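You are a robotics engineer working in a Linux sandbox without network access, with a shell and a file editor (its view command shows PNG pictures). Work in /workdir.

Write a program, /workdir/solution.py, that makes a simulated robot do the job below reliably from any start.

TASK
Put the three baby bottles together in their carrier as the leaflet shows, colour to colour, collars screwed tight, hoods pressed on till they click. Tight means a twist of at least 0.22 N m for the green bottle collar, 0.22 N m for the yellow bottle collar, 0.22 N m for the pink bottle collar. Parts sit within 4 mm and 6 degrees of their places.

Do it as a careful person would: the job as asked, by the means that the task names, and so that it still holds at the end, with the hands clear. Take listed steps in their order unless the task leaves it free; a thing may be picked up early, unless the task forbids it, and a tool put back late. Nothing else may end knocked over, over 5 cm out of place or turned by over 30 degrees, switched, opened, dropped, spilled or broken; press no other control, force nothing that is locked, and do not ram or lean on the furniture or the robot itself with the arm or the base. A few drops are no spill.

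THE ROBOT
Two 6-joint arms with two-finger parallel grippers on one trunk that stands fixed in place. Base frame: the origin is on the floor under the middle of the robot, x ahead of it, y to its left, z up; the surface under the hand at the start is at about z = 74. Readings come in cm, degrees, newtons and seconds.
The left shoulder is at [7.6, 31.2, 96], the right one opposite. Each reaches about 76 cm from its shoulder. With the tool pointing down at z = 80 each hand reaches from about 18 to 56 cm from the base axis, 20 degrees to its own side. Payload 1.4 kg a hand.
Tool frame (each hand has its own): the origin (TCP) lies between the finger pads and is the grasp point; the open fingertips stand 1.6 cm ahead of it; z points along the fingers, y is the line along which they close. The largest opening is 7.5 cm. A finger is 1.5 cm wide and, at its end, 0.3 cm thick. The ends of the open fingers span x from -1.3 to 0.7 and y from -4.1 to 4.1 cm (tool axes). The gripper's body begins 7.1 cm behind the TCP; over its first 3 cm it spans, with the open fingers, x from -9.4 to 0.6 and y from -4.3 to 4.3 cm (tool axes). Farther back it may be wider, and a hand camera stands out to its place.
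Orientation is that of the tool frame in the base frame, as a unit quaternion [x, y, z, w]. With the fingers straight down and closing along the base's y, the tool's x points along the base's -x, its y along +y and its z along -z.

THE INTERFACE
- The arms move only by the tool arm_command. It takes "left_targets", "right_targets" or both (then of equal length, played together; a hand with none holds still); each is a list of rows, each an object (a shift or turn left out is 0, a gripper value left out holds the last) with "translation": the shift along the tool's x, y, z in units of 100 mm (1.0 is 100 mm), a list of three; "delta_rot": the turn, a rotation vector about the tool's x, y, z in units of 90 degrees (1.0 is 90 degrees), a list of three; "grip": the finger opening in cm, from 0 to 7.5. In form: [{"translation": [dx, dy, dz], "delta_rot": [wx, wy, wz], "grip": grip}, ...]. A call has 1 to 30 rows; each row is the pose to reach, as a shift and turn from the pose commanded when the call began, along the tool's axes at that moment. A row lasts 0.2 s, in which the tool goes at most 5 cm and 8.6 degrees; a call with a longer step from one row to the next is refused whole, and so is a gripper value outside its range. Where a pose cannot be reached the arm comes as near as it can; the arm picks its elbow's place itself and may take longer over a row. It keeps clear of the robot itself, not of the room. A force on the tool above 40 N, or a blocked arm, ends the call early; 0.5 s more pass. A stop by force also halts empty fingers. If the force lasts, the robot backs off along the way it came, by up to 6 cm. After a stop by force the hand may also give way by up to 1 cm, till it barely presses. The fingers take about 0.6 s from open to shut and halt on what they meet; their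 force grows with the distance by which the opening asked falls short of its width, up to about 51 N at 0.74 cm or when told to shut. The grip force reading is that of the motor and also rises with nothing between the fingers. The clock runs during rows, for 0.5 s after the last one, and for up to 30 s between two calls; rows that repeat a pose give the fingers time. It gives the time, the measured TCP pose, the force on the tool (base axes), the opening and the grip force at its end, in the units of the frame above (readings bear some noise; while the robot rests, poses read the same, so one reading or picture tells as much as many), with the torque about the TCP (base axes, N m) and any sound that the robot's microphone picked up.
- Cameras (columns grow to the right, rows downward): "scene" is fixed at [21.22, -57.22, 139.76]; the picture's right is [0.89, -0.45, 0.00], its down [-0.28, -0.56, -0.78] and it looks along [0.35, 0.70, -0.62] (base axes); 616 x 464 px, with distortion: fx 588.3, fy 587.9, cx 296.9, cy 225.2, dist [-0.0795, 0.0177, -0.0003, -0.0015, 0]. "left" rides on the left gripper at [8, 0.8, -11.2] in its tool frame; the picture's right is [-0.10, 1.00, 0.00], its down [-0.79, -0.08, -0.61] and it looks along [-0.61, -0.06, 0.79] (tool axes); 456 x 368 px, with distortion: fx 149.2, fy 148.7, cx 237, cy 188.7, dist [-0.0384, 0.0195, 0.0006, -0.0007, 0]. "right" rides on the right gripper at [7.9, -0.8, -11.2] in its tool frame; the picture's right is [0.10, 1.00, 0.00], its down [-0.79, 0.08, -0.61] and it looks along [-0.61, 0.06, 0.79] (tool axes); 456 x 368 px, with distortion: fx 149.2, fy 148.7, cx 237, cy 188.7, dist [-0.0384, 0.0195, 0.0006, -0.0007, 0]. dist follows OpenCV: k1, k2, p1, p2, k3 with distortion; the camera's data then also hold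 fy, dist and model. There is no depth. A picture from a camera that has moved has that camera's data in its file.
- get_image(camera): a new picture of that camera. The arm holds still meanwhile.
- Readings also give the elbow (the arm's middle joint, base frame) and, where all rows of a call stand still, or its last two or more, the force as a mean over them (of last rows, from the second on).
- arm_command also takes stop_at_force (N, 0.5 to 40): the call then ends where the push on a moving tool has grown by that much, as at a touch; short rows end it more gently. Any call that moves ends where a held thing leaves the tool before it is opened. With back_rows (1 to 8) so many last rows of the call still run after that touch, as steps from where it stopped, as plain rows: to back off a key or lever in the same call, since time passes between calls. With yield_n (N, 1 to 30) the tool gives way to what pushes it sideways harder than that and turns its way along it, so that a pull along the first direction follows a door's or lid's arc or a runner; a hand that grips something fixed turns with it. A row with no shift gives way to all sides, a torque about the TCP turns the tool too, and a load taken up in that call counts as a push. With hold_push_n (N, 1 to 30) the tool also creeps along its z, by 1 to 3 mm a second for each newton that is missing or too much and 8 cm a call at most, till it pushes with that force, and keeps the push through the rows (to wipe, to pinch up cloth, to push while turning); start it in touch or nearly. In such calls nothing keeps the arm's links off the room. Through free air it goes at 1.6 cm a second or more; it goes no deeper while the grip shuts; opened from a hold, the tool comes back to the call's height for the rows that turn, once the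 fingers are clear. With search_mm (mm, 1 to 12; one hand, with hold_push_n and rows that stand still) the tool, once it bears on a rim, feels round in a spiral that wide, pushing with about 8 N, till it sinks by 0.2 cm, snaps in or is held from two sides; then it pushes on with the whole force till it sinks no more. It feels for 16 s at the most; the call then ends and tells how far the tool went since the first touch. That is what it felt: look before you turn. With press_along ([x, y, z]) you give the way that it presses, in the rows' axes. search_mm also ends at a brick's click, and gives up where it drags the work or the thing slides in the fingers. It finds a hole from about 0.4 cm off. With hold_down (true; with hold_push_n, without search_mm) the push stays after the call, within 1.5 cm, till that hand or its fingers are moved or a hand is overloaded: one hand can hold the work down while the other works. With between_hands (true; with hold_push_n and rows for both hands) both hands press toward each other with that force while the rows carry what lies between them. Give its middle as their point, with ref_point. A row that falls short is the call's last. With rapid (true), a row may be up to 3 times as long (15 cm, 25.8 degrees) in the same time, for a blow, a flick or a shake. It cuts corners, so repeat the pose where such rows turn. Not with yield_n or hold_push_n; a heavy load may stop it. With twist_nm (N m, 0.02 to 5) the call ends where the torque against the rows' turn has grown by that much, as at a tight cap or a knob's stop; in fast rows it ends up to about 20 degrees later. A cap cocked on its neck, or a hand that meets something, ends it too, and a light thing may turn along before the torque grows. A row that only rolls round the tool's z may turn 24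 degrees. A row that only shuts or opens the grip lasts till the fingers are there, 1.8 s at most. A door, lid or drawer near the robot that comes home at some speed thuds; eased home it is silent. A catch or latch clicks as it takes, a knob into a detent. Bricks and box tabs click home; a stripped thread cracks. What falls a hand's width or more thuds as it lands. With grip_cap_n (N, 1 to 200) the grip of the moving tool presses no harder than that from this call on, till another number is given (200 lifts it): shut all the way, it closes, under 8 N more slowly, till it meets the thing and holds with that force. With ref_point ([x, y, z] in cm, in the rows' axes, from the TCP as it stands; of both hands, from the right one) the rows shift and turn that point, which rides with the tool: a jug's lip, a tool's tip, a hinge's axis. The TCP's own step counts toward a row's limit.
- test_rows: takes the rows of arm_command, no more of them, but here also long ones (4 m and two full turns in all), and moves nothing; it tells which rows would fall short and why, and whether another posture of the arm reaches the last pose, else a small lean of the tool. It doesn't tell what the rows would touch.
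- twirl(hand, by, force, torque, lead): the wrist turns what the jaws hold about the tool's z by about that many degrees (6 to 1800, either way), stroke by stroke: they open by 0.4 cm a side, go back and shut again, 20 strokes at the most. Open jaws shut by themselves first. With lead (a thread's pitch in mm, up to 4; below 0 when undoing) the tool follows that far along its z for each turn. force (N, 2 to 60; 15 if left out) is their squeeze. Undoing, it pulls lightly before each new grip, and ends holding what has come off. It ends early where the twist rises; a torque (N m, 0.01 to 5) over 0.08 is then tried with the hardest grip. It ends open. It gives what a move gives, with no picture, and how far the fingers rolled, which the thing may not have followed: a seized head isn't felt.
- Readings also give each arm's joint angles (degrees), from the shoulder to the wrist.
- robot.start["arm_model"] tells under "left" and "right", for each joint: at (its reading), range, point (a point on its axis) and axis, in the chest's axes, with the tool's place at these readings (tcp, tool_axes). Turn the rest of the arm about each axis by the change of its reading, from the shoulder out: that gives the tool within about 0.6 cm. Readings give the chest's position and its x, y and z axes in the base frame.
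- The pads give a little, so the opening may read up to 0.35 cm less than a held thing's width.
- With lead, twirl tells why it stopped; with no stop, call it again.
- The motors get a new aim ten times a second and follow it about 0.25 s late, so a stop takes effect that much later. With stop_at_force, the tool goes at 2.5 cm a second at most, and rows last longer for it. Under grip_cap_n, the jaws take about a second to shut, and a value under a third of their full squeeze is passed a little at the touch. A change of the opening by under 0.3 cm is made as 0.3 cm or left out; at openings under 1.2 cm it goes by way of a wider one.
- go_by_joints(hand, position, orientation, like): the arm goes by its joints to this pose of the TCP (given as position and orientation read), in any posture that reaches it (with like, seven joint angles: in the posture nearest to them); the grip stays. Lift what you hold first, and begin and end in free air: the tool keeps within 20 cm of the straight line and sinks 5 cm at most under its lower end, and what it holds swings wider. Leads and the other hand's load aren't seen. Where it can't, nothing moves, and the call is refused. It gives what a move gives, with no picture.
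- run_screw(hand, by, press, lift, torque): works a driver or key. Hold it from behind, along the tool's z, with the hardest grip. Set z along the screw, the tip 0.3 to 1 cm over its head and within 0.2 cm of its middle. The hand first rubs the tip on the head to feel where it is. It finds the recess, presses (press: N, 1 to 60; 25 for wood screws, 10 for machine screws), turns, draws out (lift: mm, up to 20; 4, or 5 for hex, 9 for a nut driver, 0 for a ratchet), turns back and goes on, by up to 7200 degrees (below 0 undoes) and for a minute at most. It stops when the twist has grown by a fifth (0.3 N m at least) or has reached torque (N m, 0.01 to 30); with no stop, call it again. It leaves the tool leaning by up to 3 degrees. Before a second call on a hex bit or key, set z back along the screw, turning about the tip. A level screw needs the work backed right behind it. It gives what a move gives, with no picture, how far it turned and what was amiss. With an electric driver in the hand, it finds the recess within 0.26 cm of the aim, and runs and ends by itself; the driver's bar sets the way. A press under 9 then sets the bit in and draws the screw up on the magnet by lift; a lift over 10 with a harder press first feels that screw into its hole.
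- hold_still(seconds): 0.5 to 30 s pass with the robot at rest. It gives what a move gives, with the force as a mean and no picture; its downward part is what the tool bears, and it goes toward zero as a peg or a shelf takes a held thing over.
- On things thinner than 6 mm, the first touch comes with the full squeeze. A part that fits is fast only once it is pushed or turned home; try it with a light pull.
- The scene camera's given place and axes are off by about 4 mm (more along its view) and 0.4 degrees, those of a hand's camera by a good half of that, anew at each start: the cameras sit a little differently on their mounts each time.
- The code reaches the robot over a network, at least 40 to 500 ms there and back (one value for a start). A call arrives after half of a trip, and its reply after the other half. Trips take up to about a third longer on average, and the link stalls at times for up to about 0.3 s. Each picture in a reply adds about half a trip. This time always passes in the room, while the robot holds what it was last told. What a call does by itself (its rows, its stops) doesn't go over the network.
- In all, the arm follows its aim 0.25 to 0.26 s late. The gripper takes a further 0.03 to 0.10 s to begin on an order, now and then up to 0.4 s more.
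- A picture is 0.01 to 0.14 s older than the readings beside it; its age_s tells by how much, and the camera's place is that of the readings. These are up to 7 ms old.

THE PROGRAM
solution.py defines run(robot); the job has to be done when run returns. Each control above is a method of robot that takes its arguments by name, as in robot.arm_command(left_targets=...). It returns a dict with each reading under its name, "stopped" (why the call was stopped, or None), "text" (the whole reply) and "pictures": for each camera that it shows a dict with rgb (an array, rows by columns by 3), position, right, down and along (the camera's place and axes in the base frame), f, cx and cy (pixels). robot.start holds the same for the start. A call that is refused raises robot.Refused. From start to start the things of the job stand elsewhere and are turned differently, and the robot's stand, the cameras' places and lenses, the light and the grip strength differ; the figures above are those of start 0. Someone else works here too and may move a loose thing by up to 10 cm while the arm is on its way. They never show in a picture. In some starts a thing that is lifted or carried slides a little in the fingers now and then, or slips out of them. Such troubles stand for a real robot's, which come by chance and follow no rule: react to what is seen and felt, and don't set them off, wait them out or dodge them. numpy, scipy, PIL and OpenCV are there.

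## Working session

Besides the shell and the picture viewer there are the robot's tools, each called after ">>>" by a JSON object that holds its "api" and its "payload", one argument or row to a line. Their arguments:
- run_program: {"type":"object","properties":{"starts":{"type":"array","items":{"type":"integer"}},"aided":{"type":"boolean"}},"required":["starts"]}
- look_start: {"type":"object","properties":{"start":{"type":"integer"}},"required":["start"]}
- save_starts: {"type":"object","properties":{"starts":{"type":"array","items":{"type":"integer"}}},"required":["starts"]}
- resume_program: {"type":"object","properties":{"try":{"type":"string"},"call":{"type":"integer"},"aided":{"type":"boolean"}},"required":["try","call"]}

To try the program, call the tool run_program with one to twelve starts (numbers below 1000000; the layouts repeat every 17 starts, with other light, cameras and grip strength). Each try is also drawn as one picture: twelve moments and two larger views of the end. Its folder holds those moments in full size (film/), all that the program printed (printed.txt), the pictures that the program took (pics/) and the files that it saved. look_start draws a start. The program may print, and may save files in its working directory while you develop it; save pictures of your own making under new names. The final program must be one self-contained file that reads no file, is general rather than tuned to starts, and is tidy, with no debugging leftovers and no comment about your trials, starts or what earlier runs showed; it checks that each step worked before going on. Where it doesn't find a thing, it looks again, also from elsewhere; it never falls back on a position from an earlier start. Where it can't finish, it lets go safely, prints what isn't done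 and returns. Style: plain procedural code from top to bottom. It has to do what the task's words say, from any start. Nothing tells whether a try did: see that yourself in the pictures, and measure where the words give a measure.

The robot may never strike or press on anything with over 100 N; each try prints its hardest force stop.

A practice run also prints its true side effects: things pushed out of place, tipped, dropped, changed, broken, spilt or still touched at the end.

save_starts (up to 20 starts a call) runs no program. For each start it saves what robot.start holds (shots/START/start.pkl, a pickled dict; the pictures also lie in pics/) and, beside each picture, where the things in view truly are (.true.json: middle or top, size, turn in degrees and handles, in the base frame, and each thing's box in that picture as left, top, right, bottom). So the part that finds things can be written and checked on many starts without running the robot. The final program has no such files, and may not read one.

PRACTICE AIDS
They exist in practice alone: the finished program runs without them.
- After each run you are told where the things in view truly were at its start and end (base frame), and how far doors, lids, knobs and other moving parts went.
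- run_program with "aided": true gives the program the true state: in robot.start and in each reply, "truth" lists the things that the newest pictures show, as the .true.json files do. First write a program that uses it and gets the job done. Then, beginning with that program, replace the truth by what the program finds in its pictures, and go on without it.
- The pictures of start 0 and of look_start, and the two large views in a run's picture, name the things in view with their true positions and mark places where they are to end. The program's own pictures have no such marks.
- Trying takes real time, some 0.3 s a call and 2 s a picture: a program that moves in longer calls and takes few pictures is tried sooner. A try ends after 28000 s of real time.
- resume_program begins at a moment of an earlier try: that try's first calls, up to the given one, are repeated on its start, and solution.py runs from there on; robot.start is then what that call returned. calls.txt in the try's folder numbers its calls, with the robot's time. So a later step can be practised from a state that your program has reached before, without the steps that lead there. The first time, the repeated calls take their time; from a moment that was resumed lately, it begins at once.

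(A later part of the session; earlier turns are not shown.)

```bash
cd /workdir; wc -l src/*.py dev/*.py; cat src/a_head.py src/b_est.py
```

```text
   149 src/a_head.py
   149 src/b_est.py
   331 src/c_vis.py
    86 src/d_room.py
   155 src/e_move.py
    82 src/f_look.py
   161 src/g_plan.py
   349 src/h_task.py
    60 dev/aid.py
     8 dev/an1.py
    36 dev/ana.py
    12 dev/cal.py
    31 dev/cal2.py
    13 dev/chk.py
    31 dev/chk2.py
    31 dev/finger.py
    16 dev/handv.py
    38 dev/kin.py
    14 dev/mosaic.py
    49 dev/plan_test.py
    12 dev/plot.py
    43 dev/prof.py
    61 dev/prof2.py
  1462 dev/prog.py
    51 dev/rob.py
     7 dev/s1.py
    11 dev/selfc.py
    28 dev/selfc2.py
     9 dev/show.py
     2 dev/sol_dev.py
    29 dev/stiff.py
    10 dev/sv.py
    14 dev/t.py
    42 dev/t1.py
    25 dev/vis0.py
   157 dev/vis1.py
   109 dev/wrap.py
  3873 total
"""Put three baby bottles together in their carrier.

Every picture corrects one joint estimate of the parts' poses and of the arms' and cameras'
errors. Each part is then fetched, lined up over its seat by sight, set down and checked.
Lengths are in cm, forces in N, torques in N m and angles in degrees.
"""
from types import SimpleNamespace as Record

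import cv2
import numpy as np
from scipy import ndimage
from scipy.spatial import ConvexHull
from scipy.spatial.transform import Rotation

# ---------------------------------------------------------------- the parts

TABLE = 74.0
COLOURS = ('green', 'yellow', 'pink')
STEPS = ('bottle', 'vent', 'teat', 'collar', 'hood')

# The coloured body of each part as (radius, height) corners, from foot to top.
PROFILE = {kind: np.array(corners, float) for kind, corners in {
    'ring': [(0, 2.8), (3.22, 2.8), (3.26, 3.8), (0, 3.8)],
    'bottle': [(0, 0), (2.31, 0), (2.67, .65), (2.7, 7.9), (0, 7.9)],
    'vent': [(0, 0), (.4, 0), (.5, 5.4), (1.21, 6.55), (1.3, 7.75), (1.71, 8.6), (1.74, 9), (0, 9)],
    'teat': [(0, 0), (1.06, 0), (1.07, .4), (1.73, .44), (1.74, .7), (1.22, .72), (1.21, 1.6), (.64, 2.73),
             (.56, 3.9), (.38, 4.2), (0, 4.2)],
    'collar': [(0, 0), (2.34, 0), (2.33, 1.88), (2.08, 1.95), (2.05, 2.38), (1.8, 2.64), (0, 2.64)],
    'hood': [(0, 0), (2.25, 0), (2.24, 1.9), (2.08, 3.35), (1.72, 3.95), (0, 3.95)],
}.items()}
# The whole body, where it is more than the coloured one.
SOLID = {**PROFILE, 'bottle': np.array([(0, 0), (2.7, 0), (2.7, 8), (1.8, 9.5), (1.8, 11.2), (0, 11.2)])}
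BORE = {'ring': 2.85, 'bottle': 2.5, 'collar': 1.2}
POCKET_FLOOR, STAND_FLOOR = 0.7, 0.8
SCREW_PUSH, TIGHT_TWIST = 16, 0.3

# ---------------------------------------------------------------- the robot

SIDE = {'left': 1.0, 'right': -1.0}
JOINT_RANGE = np.array([(-148, 173), (-88, 118), (28, 175), (-88, 88), (2, 178), (-118, 118)], float)
UPPER_ARM, FOREARM, ELBOW_BEND, WRIST_LINK = 26.4, 25.222, 13.76, 7.4
WRIST_TO_TCP = np.array([4.4, 0, 16.63])
COMPLIANCE = np.array([.14, .24, .14, 3, 3, 5.2])       # degrees per N m
PAD = np.array([-.2, 0, .8])                            # where the pads take hold, in the tool frame
OPEN = 7.5
UP, EYE = np.array([0, 0, 1.]), np.eye(3)


# ---------------------------------------------------------------- geometry

def unit(v):
    return v / np.maximum(np.linalg.norm(v, axis=-1, keepdims=True), 1e-9)


def ramp(x, low, high):
    return np.clip((x - low) / (high - low), 0, 1)


def angle_between(a, b):
    return np.degrees(np.arccos(np.clip(a @ b, -1, 1)))


def turn(vector):
    """The rotation about a vector whose length is the angle."""
    return cv2.Rodrigues(np.radians(np.asarray(vector, float)))[0]


def frame_about(axis, across=EYE[1]):
    """Axes with z along `axis` and y as near to `across` as can be."""
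    y = unit(across - (across @ axis) * axis + 1e-6 * np.roll(across, 1))
    return np.column_stack([np.cross(y, axis), y, axis])


def turns(points, axes):
    """Twists (columns, about the origin) of one degree about each axis through its point."""
    return np.radians(np.vstack([np.cross(points, axes).T, np.transpose(axes)]))


def motions(point, frame):
    """Twists of the shifts along a frame's axes and of the turns about them."""
    return np.hstack([np.vstack([frame, 0 * frame]), turns(point, frame.T)])


def displaced(point, frame, twist):
    return point + twist[:3] + np.cross(twist[3:], point), turn(np.degrees(twist[3:])) @ frame


def forward(hand, q):
    """The tool's position and axes at joint angles q, and each joint's place and axis."""
    side = SIDE[hand]
    swing = turn([0, 0, -side * q[0]])
    hinge = swing[:, 1]
    pitch = np.radians([q[1], q[1] + q[2] - ELBOW_BEND, q[1] + q[2] + q[3]])
    links = np.outer(np.sin(pitch), swing[:, 0]) + np.outer(np.cos(pitch), UP)
    root = np.array([6, 30 * side, 96.])
    shoulder = root + 2 * swing[:, 0]
    elbow, knuckle, wrist = shoulder + np.cumsum(links * [[UPPER_ARM], [FOREARM], [WRIST_LINK]], 0)
    pitched = swing @ turn([0, q[1] + q[2] + q[3], 0])
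    frame = pitched @ turn([side * (90 - q[4]), 0, 0]) @ turn([0, 0, -side * q[5]])
    places = np.array([root, shoulder, elbow, knuckle, wrist, wrist])
    axes = np.array([-side * UP, hinge, hinge, hinge, -side * pitched[:, 0], -side * frame[:, 2]])
    return wrist + frame @ WRIST_TO_TCP, frame, places, axes


def inverse(hand, position, frame):
    """Joint angles for a tool pose; the elbow comes out straight where it is too far."""
    side = SIDE[hand]
    wrist = position - frame @ WRIST_TO_TCP - [6, 30 * side, 96]
    swing = np.degrees(np.arctan2(wrist[1], wrist[0]))
    rest = turn([0, 0, -swing]) @ frame
    pitch = np.arctan2(rest[0, 2], rest[2, 2]) % (2 * np.pi)
    bank = np.degrees(np.arcsin(np.clip(-rest[1, 2], -1, 1)))
    rest = turn([-bank, 0, 0]) @ turn([0, -np.degrees(pitch), 0]) @ rest
    roll = np.degrees(np.arctan2(rest[1, 0], rest[0, 0]))
    out = np.hypot(wrist[0], wrist[1]) - 2 - WRIST_LINK * np.sin(pitch)
    up = wrist[2] - WRIST_LINK * np.cos(pitch)
    bend = np.arccos(np.clip((out ** 2 + up ** 2 - UPPER_ARM ** 2 - FOREARM ** 2) / (2 * UPPER_ARM * FOREARM), -1, 1))
    lift = np.degrees(np.arctan2(out, up) - np.arctan2(FOREARM * np.sin(bend), UPPER_ARM + FOREARM * np.cos(bend)))
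    elbow = np.degrees(bend) + ELBOW_BEND
    return np.array([-side * swing, lift, elbow, np.degrees(pitch) - lift - elbow, 90 - side * bank, -side * roll])


def tool_frame(yaw, lean):
    """The tool pointing down, its fingertips leaning by `lean` toward the direction `yaw`."""
    return turn([0, 0, yaw]) @ turn([0, 180 - lean, 0])


def hand_blocks(opening):
    """The hand as blocks between two rectangles (x0, x1, y0, y1, z) in the tool frame."""
    blocks = []
    for side in (-1, 1):
        cuts = [(back, .5, side * opening / 2, side * (opening / 2 + thick), z)
                for back, thick, z in ((-.8, .3, 1.6), (-3.5, 1.3, -2), (-9.5, 2.4, -5.5), (-9.5, 2.4, -7))]
        blocks += zip(cuts, cuts[1:])
    for box, low, high in (((-9.5, .6, -4.3, 4.3), -7, -12), ((-11.9, -1.7, -3.5, 3.5), -12, -25),
                           ((6.6, 10.4, -2.6, 2.6), -9.6, -13.4)):
        blocks.append(((*box, low), (*box, high)))
    return np.array(blocks, float)


def block_points(block, spacing):
    """Points over the surface of a block."""
    sizes = abs(block[:, 1] - block[:, 0]).max(), abs(block[:, 3] - block[:, 2]).max(), np.ptp(block, axis=0).max()
    grid = np.stack(np.meshgrid(*[np.linspace(0, 1, 2 + int(size / spacing)) for size in sizes]), -1).reshape(-1, 3)
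    u, v, t = grid[(grid % 1 == 0).any(1)].T
    x0, x1, y0, y1, z = (block[0] + np.outer(t, block[1] - block[0])).T
    return np.column_stack([x0 + u * (x1 - x0), y0 + v * (y1 - y0), z])


# ---------------------------------------------------------------- the estimate

# Spreads of an arm's errors: joint offsets, sag, tool offset, root offset and a wandering rest.
WANDER = np.array([.15, .15, .15, .35, .35, .35])
ARM_SPREAD = np.r_[.4, 1.2, 1.2, 1.5, 1.2, 1.5, .7, 1.2, .5, 2, [.25] * 3, .6, .6, 1.2, [.2] * 3, [.2] * 3, WANDER]
# Spreads of a camera's place, its axes and the shift of edges in its pictures (pixels).
HAND_CAMERA_SPREAD = np.r_[[.16] * 3, [.25] * 3, .25]
SCENE_CAMERA_SPREAD = np.r_[.4, .4, .7, [.4] * 3, .25]
# A part's unknowns are its shift (3), its tilt (2) and how far the fingers flatten it.
STANDING = np.array([3, 3, .03, .1, .1, 0])


def add_unknowns(job, spread):
    """Extend the estimate; returns the indices of the new unknowns."""
    first = len(job.mean)
    job.mean = np.r_[job.mean, np.zeros(len(spread))]
    job.cov = np.pad(job.cov, (0, len(spread)))
    slots = np.arange(first, len(job.mean))
    loosen(job, slots, spread)
    return slots


def loosen(job, slots, spread):
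    job.cov[slots, slots] += np.square(spread)


def reset(job, slots, spread):
    job.mean[slots] = job.cov[slots] = job.cov[:, slots] = 0
    loosen(job, slots, spread)


def pin(job, rows, misses, spread):
    """Take in that rows @ (a change of the estimate) should come to `misses`."""
    gain = job.cov @ rows.T @ np.linalg.inv(rows @ job.cov @ rows.T + np.diag(np.square(spread)))
    job.mean += gain @ misses
    job.cov -= gain @ rows @ job.cov


def read(job, reply):
    """Take in the readings; the wandering part of an arm's error fades as the arm moves."""
    for hand, arm in job.arms.items():
        q = inverse(hand, np.array(reply[hand + '_position']), Rotation.from_quat(reply[hand + '_orientation']).as_matrix())
        moved, arm.q = q - arm.q, q
        arm.opening = reply[hand + '_opening']
        arm.force, arm.torque = np.array(reply[hand + '_wrist_force']), np.array(reply[hand + '_torque'])
        keep, slots = np.exp(-np.abs(moved).max() / 40), arm.slots[-6:]
        job.mean[slots] *= keep
        job.cov[slots] *= keep
        job.cov[:, slots] *= keep
        loosen(job, slots, WANDER * np.sqrt(1 - keep ** 2))


def arm_errors(hand, q):
    """The tool's pose as read at q, and the twist that each of the arm's errors adds."""
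    position, frame, places, axes = forward(hand, q)
    joints = turns(places, axes)
    weight = np.cross(position - frame @ [3.5, 0, 11] - places, -UP)
    weight[1:3] += 1.2 * np.cross(places[3] - places[1:3], -UP)
    weight[1] += 1.2 * np.cross(places[2] - places[1], -UP)
    sag = joints[:, 1:5] * (weight * axes).sum(1)[1:5] / [50, 50, 5, 5]
    return position, frame, np.hstack([joints, sag, motions(position, frame), motions(places[0], EYE), motions(position, EYE)])


def tool_pose(job, hand, q=None):
    """Where the tool truly is at joint readings q (the present ones if left out)."""
    arm = job.arms[hand]
    position, frame, errors = arm_errors(hand, arm.q if q is None else q)
    return displaced(position, frame, errors @ job.mean[arm.slots])


def tool_twists(job, hand):
    """How the tool moves with each unknown; nothing moves for no hand."""
    twists = np.zeros((6, len(job.mean)))
    if hand:
        twists[:, job.arms[hand].slots] = arm_errors(hand, job.arms[hand].q)[2]
    return twists


def joints_for(job, hand, position, frame):
    """The joint readings at which the tool truly has this pose."""
    q = inverse(hand, position, frame)
    for _ in range(2):
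        read_position, read_frame, errors = arm_errors(hand, q)
        true_position, true_frame = displaced(read_position, read_frame, errors @ job.mean[job.arms[hand].slots])
        q = inverse(hand, position - true_position + read_position, read_frame @ true_frame.T @ frame)
    return q


def carrier_pose(job, hand):
    """The frame that a part's pose is kept in: the tool's if a hand holds it, else the base's."""
    return tool_pose(job, hand) if hand else (np.zeros(3), EYE)


def own_pose(job, part):
    """A part's foot and axes in the frame that it is kept in."""
    change = job.mean[part.slots]
    return part.origin + part.frame @ change[:3], turn(part.frame[:, :2] @ change[3:5]) @ part.frame


def part_pose(job, part):
    """A part's foot and axes in the base frame."""
    position, frame = carrier_pose(job, part.hand)
    foot, axes = own_pose(job, part)
    return position + frame @ foot, frame @ axes


def part_twists(job, part):
    twists = tool_twists(job, part.hand)
    twists[:, part.slots[:5]] = motions(*part_pose(job, part))[:, :5]
    return twists


def restate(job, part, hand, foot, axis, twists):
    """Give a part this pose, which moves with the unknowns by these twists. From now on it is
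    kept in this hand's frame, or with no hand in the base frame."""
    position, frame = carrier_pose(job, hand)
    axes = frame_about(axis, frame[:, 1])
    change = np.eye(len(job.mean))
    change[part.slots[:5]] = np.linalg.solve(motions(foot, axes), twists - tool_twists(job, hand))[:5]
    change[part.slots[5]] = 0
    job.cov = change @ job.cov @ change.T
    job.mean[part.slots] = 0
    part.hand, part.origin, part.frame = hand, frame.T @ (foot - position), frame.T @ axes


def hand_over(job, part, hand):
    foot, axes = part_pose(job, part)
    restate(job, part, hand, foot, axes[:, 2], part_twists(job, part))


def put_at(job, part, foot, axis, spread):
    """Start a part's estimate afresh."""
    part.hand, part.origin, part.frame, part.known = None, foot, frame_about(axis), True
    reset(job, part.slots, spread)


def camera_pose(job, picture):
    """Where the camera of a picture just taken truly is, and how it moves with each unknown."""
    eye, axes = picture.given
    twists = tool_twists(job, picture.hand)
    if picture.hand:
        read_position, read_frame = forward(picture.hand, job.arms[picture.hand].q)[:2]
        position, frame = tool_pose(job, picture.hand)
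        eye, axes = position + frame @ read_frame.T @ (eye - read_position), frame @ read_frame.T @ axes
    mount = motions(eye, axes)
    twists[:, picture.slots[:6]] = mount
    return (*displaced(eye, axes, mount @ job.mean[picture.slots[:6]]), twists)
```

```bash
cd /workdir; cat src/c_vis.py src/d_room.py
```

```text
# ---------------------------------------------------------------- pictures

def colour_maps(image):
    """How much each pixel looks like each colour, judged against the table's wood."""
    smooth = cv2.GaussianBlur(image, (0, 0), .6)
    logs = np.log(smooth + 8)
    red, blue = logs[..., 0] - logs[..., 1], logs[..., 2] - logs[..., 1]
    wood = (red > .1) & (red < .55) & (blue < -.22) & (blue > -.7) & (smooth[..., 1] > 60)
    if wood.sum() < 100:
        wood[:] = True
    red, blue = red - np.median(red[wood]), blue - np.median(blue[wood])
    light = smooth.max(-1) / max(np.median(smooth[wood][:, 1]), 1)
    lit = ramp(light, .2, .35)
    maps = {
        'green': ramp(-red, .28, .5) * ramp(blue + .35 * red, -.05, -.2) * lit,
        'pink': ramp(blue + .5 * red, .28, .45) * ramp(red, -.14, 0) * ramp(blue, .12, .3) * lit,
        'yellow': ramp(-blue - .6 * red, .15, .42) * ramp(red, -.42, -.3) * ramp(light, .3, .5),
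        'blue': ramp(-red, .35, .55) * ramp(blue + .2 * red, .25, .42) * lit,
        'white': ramp(blue - red, .15, .34) * ramp(np.hypot(red + .16, blue - .29), .36, .24) * ramp(light, .62, .85),
        'dark': ramp(light, .72, .58) * ramp(np.hypot(red + .18, blue - .33), .3, .2),
        'wood': ramp(np.hypot(red - .03, blue + .03), .2, .14) * ramp(light, .55, .7),
    }
    return {name: values.astype(np.float32) for name, values in maps.items()}


def project(picture, points):
    """Pixels of points; those far off the camera's axis land outside the picture."""
    local = (points - picture.eye) @ picture.axes
    depth = np.maximum(local[..., 2], .05 * np.abs(local).sum(-1) + 1e-6)
    x, y = local[..., 0] / depth, local[..., 1] / depth
    k1, k2, p1, p2, k3 = picture.distortion
    r2 = x * x + y * y
    gain = 1 + np.minimum(r2, 4) * (k1 + np.minimum(r2, 4) * (k2 + np.minimum(r2, 4) * k3))
    return picture.centre + picture.focal * np.stack([x * gain + 2 * p1 * x * y + p2 * (r2 + 2 * x * x),
                                                      y * gain + 2 * p2 * x * y + p1 * (r2 + 2 * y * y)], -1)


def sample(image, pixels):
    """Interpolated values at a row or a grid of pixels; zero outside the picture."""
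    if not pixels.size:
        return np.zeros(pixels.shape[:-1] + image.shape[2:])
    grid = np.ascontiguousarray(pixels, np.float32).reshape(len(pixels), -1, 2)
    return cv2.remap(image, grid, None, cv2.INTER_LINEAR).reshape(pixels.shape[:-1] + image.shape[2:])


def robot_bodies(job, camera):
    """Corner points of the robot's convex bodies, but for the camera that is looking."""
    bodies = [block_points(np.array([(-8, 18, -42, 42, 84), (-8, 18, -42, 42, 87)], float), 99)]
    for hand, arm in job.arms.items():
        position, frame = tool_pose(job, hand)
        blocks = hand_blocks(arm.opening)
        bodies += [position + block_points(block, 99) @ frame.T for block in (blocks[:-1] if hand == camera else blocks)]
        places = forward(hand, arm.q)[2]
        for start, end in zip(places[1:4], places[2:5]):
            bodies.append(np.vstack([place + 4.5 * np.vstack([EYE, -EYE]) for place in (start, end)]))
    return bodies


def free_depth(job, picture):
    """For each pixel, how far one sees before the robot or something big and dark is in the way."""
    height, width = picture.image.shape[:2]
    pixels = np.stack(np.meshgrid(np.arange(1, width, 3.), np.arange(1, height, 3.)), -1)
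    flat = cv2.undistortPoints(((pixels - picture.centre) / picture.focal).reshape(-1, 1, 2), EYE, picture.distortion)
    rays = unit(np.c_[flat[:, 0], np.ones(len(flat))] @ picture.axes.T).astype(np.float32)
    depth = np.full(len(rays), 999, np.float32)
    for corners in robot_bodies(job, picture.hand):
        planes = np.unique(ConvexHull(corners - picture.eye).equations.round(4), axis=0).astype(np.float32)
        slope = planes[:, :3] @ rays.T + 1e-9
        crossing = -planes[:, 3:] / slope
        enter, leave = np.where(slope < 0, crossing, 0).max(0), np.where(slope > 0, crossing, 999).min(0)
        depth = np.where((enter > 0) & (enter < leave), np.minimum(depth, enter), depth)
    depth = cv2.resize(depth.reshape(pixels.shape[:2]), None, fx=3, fy=3, interpolation=cv2.INTER_NEAREST)
    depth = cv2.copyMakeBorder(depth, 0, 3, 0, 3, cv2.BORDER_REPLICATE)[:height, :width]
    patches = ndimage.label(cv2.morphologyEx(picture.maps['dark'], cv2.MORPH_OPEN, np.ones((5, 5))) > .5)[0]
    depth[(patches > 0) & (np.bincount(patches.ravel())[patches] > 2500)] = 0
    return cv2.erode(depth, np.ones((5, 5)), borderValue=0)


def take_picture(job, camera):
    shot = job.robot.get_image(camera=camera)['pictures'][camera]
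    left, _, right = np.linalg.svd(np.array([shot['right'], shot['down'], shot['along']], float).T)
    image = shot['rgb'].astype(np.float32)
    picture = Record(hand=camera if camera in SIDE else None, slots=job.cameras[camera], image=image,
                     maps=colour_maps(image), given=(np.array(shot['position'], float), left @ right),
                     focal=np.array([shot['f'], shot['fy']]), centre=np.array([shot['cx'], shot['cy']]),
                     distortion=np.array(shot['dist'], float))
    picture.eye, picture.axes, _ = camera_pose(job, picture)
    picture.depth = free_depth(job, picture)
    return picture


def in_view(picture, points):
    return sample(picture.depth, project(picture, points)) > np.linalg.norm(points - picture.eye, axis=-1)


# ---------------------------------------------------------------- outlines

# By how many pixels a whole outline may be found shifted (two ways) or swollen.
OUTLINE_SPREAD = np.array([.17, .17, .45])


def ray_hits(profile, foot, axis, eye, points):
    """How far each ray from the eye through a point runs till it meets a round body."""
    rays, start = unit(points - eye), eye - foot
    rise = rays @ axis + 1e-9
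    across, off = rays - np.outer(rise, axis), start - (start @ axis) * axis
    a, b, c = (across ** 2).sum(1) + 1e-9, across @ off, off @ off
    root = np.sqrt(np.maximum(b * b - a * (c - profile[:, 0].max() ** 2), 0))
    ends = (profile[[0, -1], 1, None] - start @ axis) / rise
    near, far = np.maximum((-b - root) / a, ends.min(0)).clip(0), np.minimum((root - b) / a, ends.max(0))
    hit, distance = far > near, np.full(len(points), np.inf)
    t = near[hit, None] + (far - near)[hit, None] * np.linspace(.01, .99, 24)
    radius = np.interp(start @ axis + rise[hit, None] * t, profile[1:-1, 1], profile[1:-1, 0])
    distance[hit] = np.where(c + 2 * b[hit, None] * t + a[hit, None] * t * t < radius ** 2, t, np.inf).min(1)
    return distance


def arc(radius, height, start, end, sense, spacing):
    """Outline rows (radius, height, bearing, tangent) along part of a circle."""
    count = int(round((end - start) * radius / spacing))
    return [(radius, height, start + (end - start) * (i + .5) / count, 0, 0, sense) for i in range(count)]


def outline(kind, foot, axis, eye, spacing):
    """Points on the edges of a part's colour as seen from the eye, their normals out of the colour,
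    and which of them lie on the rim of its bore."""
    profile = PROFILE[kind]
    axes = frame_about(axis, np.cross(axis, unit(eye - foot)))
    out, _, above = view = (eye - foot) @ axes
    step = np.diff(profile, axis=0)
    facing = (profile[:-1, 0] * step[:, 1] + step[:, 0] * (above - profile[:-1, 1])) / (np.maximum(step[:, 1], 1e-6) * (out + 1e-6))
    limb = np.arccos(np.clip(facing, -1, 1))
    first, last = {'vent': (2, len(step)), 'bottle': (0, len(step) - 1)}.get(kind, (0, len(step)))
    rows = []
    for i in range(first, last):
        count = max(1, int(round(np.hypot(*step[i]) / spacing))) * (abs(facing[i]) < 1)
        rows += [(*(profile[i] + step[i] * (k + .5) / count), limb[i], *unit(step[i]), 0) for k in range(count)]
        if i + 1 < last:
            rows += arc(*profile[i + 1], limb[i], limb[i + 1], 1, spacing)
    outer, top = len(rows), profile[-1, 1]
    if kind == 'bottle' and out > 3.5:
        rows += arc(BORE[kind], top, 0, .85 * limb[-2], -1, spacing)
    if kind == 'collar' and above > top + .25 * out:
        rows += arc(BORE[kind], top, 0, 1.5, -1, spacing)
    if kind == 'ring':
        rows += arc(BORE[kind], top, 0, 1.3, -1, spacing) + arc(BORE[kind], profile[0, 1], 1.9, np.pi, -1, spacing) * int(above > .5 * out)
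    radius, height, bearing, outward, upward, around = np.reshape(rows, (-1, 6)).T
    cos, sin = np.cos(bearing), np.sin(bearing)
    points = np.c_[radius * cos, radius * sin, height]
    normals = unit(np.cross(points - view, np.c_[outward * cos - around * sin, outward * sin + around * cos, upward]))
    inner = np.arange(len(rows)) >= outer
    keep = np.isinf(ray_hits(profile, 0 * UP, UP, view, points + .08 * normals)) | inner
    points, normals = (np.vstack([half[keep], half[keep] * [1, -1, 1]]) @ axes.T for half in (points, normals))
    return foot + points, normals, np.tile(inner[keep], 2)


def point_spacing(picture, place):
    return max(.2, 2 * np.linalg.norm(place - picture.eye) / picture.focal[0])


def unhidden(picture, pieces, points, inner, colour, own=None):
    """Which points neither lie behind another piece nor blend with one of their colour."""
    clear, distance = np.ones(len(points), bool), np.linalg.norm(points - picture.eye, axis=1)
    middle = unit((points - picture.eye).sum(0))
    for piece in pieces:
        offset = piece.foot + 4 * piece.axis - picture.eye
        if piece is not own and np.linalg.norm(offset - (offset @ middle) * middle) < 12:
            hit = ray_hits(SOLID[piece.kind] * [1.06, 1], piece.foot, piece.axis, picture.eye, points)
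            if piece.kind != 'ring' or piece.colour == colour:
                clear &= hit > np.where((piece.colour == colour) & ~inner, 999, distance)
    return clear


def pieces_of(job, parts):
    """The single pieces of these parts, of which a partly built bottle has several."""
    pieces = []
    for part in parts:
        foot, axes = part_pose(job, part)
        pieces += [Record(part=part, kind=kind, colour=colour, foot=foot + lift * axes[:, 2], axis=axes[:, 2], across=axes[:, 1])
                   for kind, (colour, lift) in part.pieces.items()]
    return pieces


def find_edges(picture, colour, points, normals, reach):
    """Pixels from each point to the colour's edge along its normal, how clear that edge is, and its way."""
    pixels = project(picture, points)
    way = (project(picture, points + .02 * normals) - pixels) / .02
    scale = np.linalg.norm(way, axis=1)
    way /= scale[:, None]
    steps = np.arange(-reach - 2, reach + 2.01, .5)
    total = np.cumsum(sample(picture.maps[colour], pixels[:, None] + steps[:, None] * way[:, None]), 1)
    total = np.pad(total, ((0, 0), (1, 0)))
    drop, steps = (total[:, 4:-5] - total[:, :-9] - total[:, 9:] + total[:, 5:-4]) / 4, steps[4:-4]
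    best = np.argmax(drop * (1 - .4 * (steps / reach) ** 2), 1)
    offset = steps[best]
    for _ in range(2):
        shades = sample(picture.image, pixels[:, None] + (offset[:, None] + np.arange(-2.25, 2.3, .5))[..., None] * way[:, None])
        inside, outside = shades[:, :2].mean(1), shades[:, -2:].mean(1)
        grey = unit(inside + outside)
        contrast = inside - outside - .7 * grey * ((inside - outside) * grey).sum(1, keepdims=True)
        share = ((shades[:, 2:-2] - outside[:, None]) * contrast[:, None]).sum(2) / np.maximum(((inside - outside) * contrast).sum(1), 1)[:, None]
        offset = offset + np.clip((share.clip(-.15, 1.15).sum(1) - 3) / 2, -1, 1)
    clarity = ramp(drop[np.arange(len(best)), best], .25, .55) * ramp(np.linalg.norm(contrast, axis=1), 4, 14)
    return offset, clarity, way, scale


def measure_piece(job, picture, pieces, piece, twists, reach):
    """Edge offsets of one piece and how they depend on the unknowns, or None if it is out of view."""
    if not in_view(picture, piece.foot + np.outer(PROFILE[piece.kind][:, 1], piece.axis) + 2 * np.vstack([EYE, -EYE])[:, None]).any():
        return None
    points, normals, inner = outline(piece.kind, piece.foot, piece.axis, picture.eye, point_spacing(picture, piece.foot))
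    sideways = (points - piece.foot) @ piece.across
    points = points - np.outer(sideways * job.mean[piece.part.slots[5]], piece.across)
    shown = in_view(picture, points) & unhidden(picture, pieces, points, inner & (piece.kind != 'ring'), piece.colour, piece)
    if shown.sum() < 5:
        return None
    points, normals, sideways = points[shown], normals[shown], sideways[shown]
    offset, clarity, way, scale = find_edges(picture, piece.colour, points, normals, reach)
    rows = scale[:, None] * (np.c_[normals, np.cross(points, normals)] @ twists)
    rows[:, piece.part.slots[5]] = -scale * sideways * (normals @ piece.across)
    rows[:, picture.slots[6]] = 1
    return Record(piece=piece, points=points, normals=normals, scale=scale, inner=inner[shown], rows=rows, offset=offset - job.mean[picture.slots[6]], clarity=clarity,
                  bias=np.c_[way, np.ones(len(way))], shown=shown.mean())


def pixel_doubt(job, picture, part, twists):
    """By about how many pixels the part may lie off its expected place in the picture."""
    foot, axes = part_pose(job, part)
    middle = foot + 3 * axes[:, 2]
    rows = (twists[:3] + np.cross(twists[3:].T, middle).T) * picture.focal[0] / np.linalg.norm(middle - picture.eye)
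    return np.sqrt(np.trace(rows @ job.cov @ rows.T))


def track(job, picture, widest=14):
    """Correct the estimate by a picture, from coarse to fine; tells each part how it was seen."""
    parts = [part for part in job.parts if part.known]
    start, information, sightings = job.mean.copy(), 0 * job.cov, []
    identity = np.eye(len(start))
    for reach in [level for level in (14, 9, 6, 4, 3, 2) if level <= widest]:
        picture.eye, picture.axes, camera_twists = camera_pose(job, picture)
        twists = {id(part): part_twists(job, part) - camera_twists for part in parts}
        needs = {id(part): max(3, 2.5 * pixel_doubt(job, picture, part, twists[id(part)])) for part in parts}
        if reach > 1.6 * max(needs.values(), default=0):
            continue
        pieces = pieces_of(job, parts)
        sightings = [measure_piece(job, picture, pieces, piece, twists[id(piece.part)], min(reach, np.ceil(needs[id(piece.part)])))
                     for piece in pieces if piece.kind != 'ring' or len(piece.part.pieces) == 1]
        sightings, change = [s for s in sightings if s], 0 * start
        for round_ in range(4):
            information, pull = 0 * job.cov, 0 * start
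            for s in sightings:
                misfit = (s.offset - s.rows @ change) / max(.6, reach / (2 + round_))
                weight = s.clarity / (1 + misfit ** 2) / (.25 * max(1, len(misfit) / 30))
                used = np.flatnonzero(s.rows.any(0))
                rows = np.c_[s.rows[:, used], s.offset]
                shared = s.bias.T @ (rows * weight[:, None])
                block = rows.T @ (rows * weight[:, None]) - shared.T @ np.linalg.solve(s.bias.T @ (s.bias * weight[:, None]) + np.diag(OUTLINE_SPREAD ** -2), shared)
                information[np.ix_(used, used)] += block[:-1, :-1]
                pull[used] += block[:-1, -1]
            change = np.linalg.solve(identity + job.cov @ information, job.cov @ pull + start - job.mean)
        job.mean += change
    cov = np.linalg.solve(identity + job.cov @ information, job.cov)
    job.cov = (cov + cov.T) / 2
    picture.eye, picture.axes, _ = camera_pose(job, picture)
    for part in parts:
        mine = [s for s in sightings if s.piece.part is part]
        part.shown = max([s.shown for s in mine], default=0)
        part.fit = np.concatenate([s.clarity * (abs(s.offset - s.rows @ change) < 1) for s in mine] or [[0]]).mean()
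    return sightings


# ---------------------------------------------------------------- finding parts

GRID_STEP, CELL = .4, 10
GRID = np.stack(np.meshgrid(np.arange(14, 78, GRID_STEP), np.arange(-56, 68, GRID_STEP), indexing='ij'), -1)


def template_scores(picture, pieces, kind, colour, height, axis, wanted):
    """How well a piece would match the picture at each wanted grid spot, and that view's weight."""
    feet = np.dstack([GRID, np.full(GRID.shape[:2], height)])
    middles = feet + axis * PROFILE[kind][1:-1, 1].mean()
    size = picture.focal[0] / np.linalg.norm(middles - picture.eye, axis=-1)
    weights = ramp(size, 1.2, 5) * in_view(picture, middles)
    near_colour = sample(cv2.dilate(picture.maps[colour], np.ones((9, 9) if kind != 'ring' else (31, 31))), project(picture, middles))
    wanted, scores = wanted & (near_colour > .5) & (weights > 0), np.zeros(GRID.shape[:2])
    for corner in np.unique(np.argwhere(wanted) // CELL, axis=0) * CELL:
        spots = tuple((corner + np.argwhere(wanted[corner[0]:corner[0] + CELL, corner[1]:corner[1] + CELL])).T)
        centre = feet[spots].mean(0)
        spacing = 1.5 * point_spacing(picture, centre)
        points, normals, inner = outline(kind, centre, axis, picture.eye, spacing)
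        if len(points) < 6:
            continue
        shown = unhidden(picture, pieces, points, inner, colour)
        points = points + (feet[spots] - centre)[:, None]
        shown = shown & in_view(picture, points)
        inside, outside = (sample(picture.maps[colour], project(picture, points + sense * max(.3, .5 * spacing) * normals)) for sense in (-1, 1))
        scores[spots] = (inside * (1 - outside) * shown).sum(1) / np.maximum(shown.sum(1), .6 * len(normals))
        weights[spots] *= shown.mean(1) ** 2
        if kind == 'hood':  # unlike a collar, it has no hole
            core = feet[spots][:, None] + np.outer([2, 2.6, 3.3], axis)
            scores[spots] *= .5 + .5 * sample(picture.maps[colour], project(picture, core)).min(1)
    return scores, weights


def find(job, parts, pictures, threshold, near=None):
    """Search the table for these parts; the best match takes a spot first. Returns those found."""
    others = [part for part in job.parts if part.known and not any(part is p for p in parts)]
    pieces, free = pieces_of(job, others), np.ones(GRID.shape[:2], bool)
    if near is not None:
        free &= np.linalg.norm(GRID - near[:2], axis=-1) < 14
    for part in others:
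        if not part.hand:
            free &= np.linalg.norm(GRID - part_pose(job, part)[0][:2], axis=-1) > 3
    maps = {}
    for part in parts:
        if (part.kind, part.colour) not in maps:
            views = [template_scores(picture, pieces, part.kind, part.colour, part.rest, UP, free) for picture in pictures]
            maps[part.kind, part.colour] = sum(score * weight for score, weight in views) / np.maximum(sum(weight for _, weight in views), .4)
    waiting, found = list(parts), []
    while waiting:
        waiting.sort(key=lambda part: (maps[part.kind, part.colour] * free).max())
        part = waiting.pop()
        scores = maps[part.kind, part.colour] * free
        spot = GRID[np.unravel_index(scores.argmax(), scores.shape)]
        part.score = scores.max()
        if part.score > threshold:
            found.append((part, np.r_[spot, part.rest]))
            free &= np.linalg.norm(GRID - spot, axis=-1) > 3.5
    return found


# ---------------------------------------------------------------- room to move

ROOM_CORNER, ROOM_SIZE = np.array([0, -80, TABLE]), (100, 160, 40)
BOARD_SLOPE, BOARD_HEIGHT = 2.4, 28
# Upright discs (radius, height) that cover each kind of part.
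COVER = {'ring': [(4.5, .8), (3.3, 3.8)],
         'bottle': [(2.7, .5), (2.7, 3), (2.7, 6), (2.7, 8.7), (1.9, 11.2)],
         'vent': [(.5, 0), (.5, 2), (.5, 4), (1.3, 6.5), (1.75, 9)],
         'teat': [(1.75, .6), (1.2, 1.9), (.6, 4.15)],
         'collar': [(2.35, .3), (2.35, 2.6)],
         'hood': [(2.3, .3), (2.3, 2), (2.3, 4)]}


def map_room(job, pictures):
    """Note where the bare table shows. Wide patches without it are taken for the wall
    (beyond the table's ends) or for something that leans back as the leaflet does."""
    cells = np.dstack([*np.indices(ROOM_SIZE[:2]), np.zeros(ROOM_SIZE[:2])]) + ROOM_CORNER
    wood, views = np.zeros(ROOM_SIZE[:2]), np.full(ROOM_SIZE[:2], 1e-6)
    for picture in pictures:
        weight = in_view(picture, cells) * unit(picture.eye - cells)[..., 2] ** 4
        wood += weight * sample(picture.maps['wood'], project(picture, cells))
        views += weight
    job.bare = wood / views > .4
    table = ndimage.binary_opening(job.bare, np.ones((2, 2)))
    for part in job.parts:
        if part.known:
            table |= np.linalg.norm(cells - part_pose(job, part)[0], axis=-1) < 4.5
    wide = ndimage.binary_opening(np.pad(~table, 12, constant_values=True), np.ones((11, 11)))[12:-12, 12:-12]
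    behind = np.cumsum(wide & (np.cumsum(~wide, 0) > 8), 0)
    height = np.minimum(BOARD_SLOPE * np.cumsum(behind > 0, 0), BOARD_HEIGHT)
    height[:, ((~wide).sum(0) <= 8) & (cells[0, :, 1] > 0)] = 99
    job.room = ndimage.distance_transform_edt(np.arange(ROOM_SIZE[2]) >= height[..., None]) - .5


def obstacles(job, ignored=()):
    """Upright cylinders (x, y, radius, top) round all that rests on the table."""
    rows = list(job.posts)
    resting = [part for part in job.parts if part.known and not part.hand and not any(part is p for p in ignored)]
    for piece in pieces_of(job, resting):
        slant = np.hypot(*piece.axis[:2])
        for radius, height in COVER[piece.kind]:
            x, y, z = piece.foot + height * piece.axis
            rows.append((x, y, radius, z + radius * slant))
    return np.reshape(rows, (-1, 4))


def hand_points(job, opening, load=None):
    """Points over the hand and what it holds, in the tool frame."""
    points = [block_points(block, 1 if block[0, 4] > -3 else 2) for block in hand_blocks(opening)]
    if load:
        foot, axes = own_pose(job, load)
        bearings = np.linspace(0, 2 * np.pi, 12, endpoint=False)
        circle = np.c_[np.cos(bearings), np.sin(bearings)] @ axes[:, :2].T
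        points += [foot + height * axes[:, 2] + radius * circle for radius, height in [(COVER[load.kind][0][0], 0)] + COVER[load.kind]]
    return np.vstack(points)


def clearance(job, points, cylinders, position, frame):
    """The gap between the hand at this pose and everything but the table's top, up to 4 cm."""
    points = position + points @ frame.T
    cells = np.clip(np.round(points - ROOM_CORNER).astype(int), 0, np.array(ROOM_SIZE) - 1)
    gap = min(4, job.room[tuple(cells.T)].min())
    low, high = points.min(0), points.max(0)
    margin = cylinders[:, 2:3] + 4
    near = cylinders[(cylinders[:, 3] > low[2] - 4) & ((cylinders[:, :2] > low[:2] - margin) & (cylinders[:, :2] < high[:2] + margin)).all(1)]
    if len(near):
        x, y, z = points[points[:, 2] < near[:, 3].max() + 4].T[:, :, None]
        gap = np.maximum(np.hypot(x - near[:, 0], y - near[:, 1]) - near[:, 2], z - near[:, 3]).min(initial=gap)
    return gap if low[2] > TABLE else min(gap, low[2] - TABLE)


def joint_slack(q):
    return min((q - JOINT_RANGE[:, 0]).min(), (JOINT_RANGE[:, 1] - q).min())


def own_clearance(hand, q):
    """How far the hand stays outside the zones that the robot keeps free round its plate and shoulder."""
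    position, frame, places, _ = forward(hand, q)
    centres = np.vstack([position + np.array([(0, 0, 0), (-4.2, 0, -7.2), (6.1, 0, -11.8)]) @ frame.T, places[3:5]])
    radii = np.array([0, 3.1, 0, 3.6, 1.5])
    outside = np.c_[centres[:3, 0] - 20.8, abs(centres[:3, 2] - 85.6) - 1.6]
    plate = np.linalg.norm(outside.clip(0), axis=1) + outside.max(1).clip(None, 0) - radii[:3]
    shoulder = np.linalg.norm(centres - [6, 30 * SIDE[hand], 95.3], axis=1) - radii - 10.7
    return min(plate.min(), shoulder.min())
```

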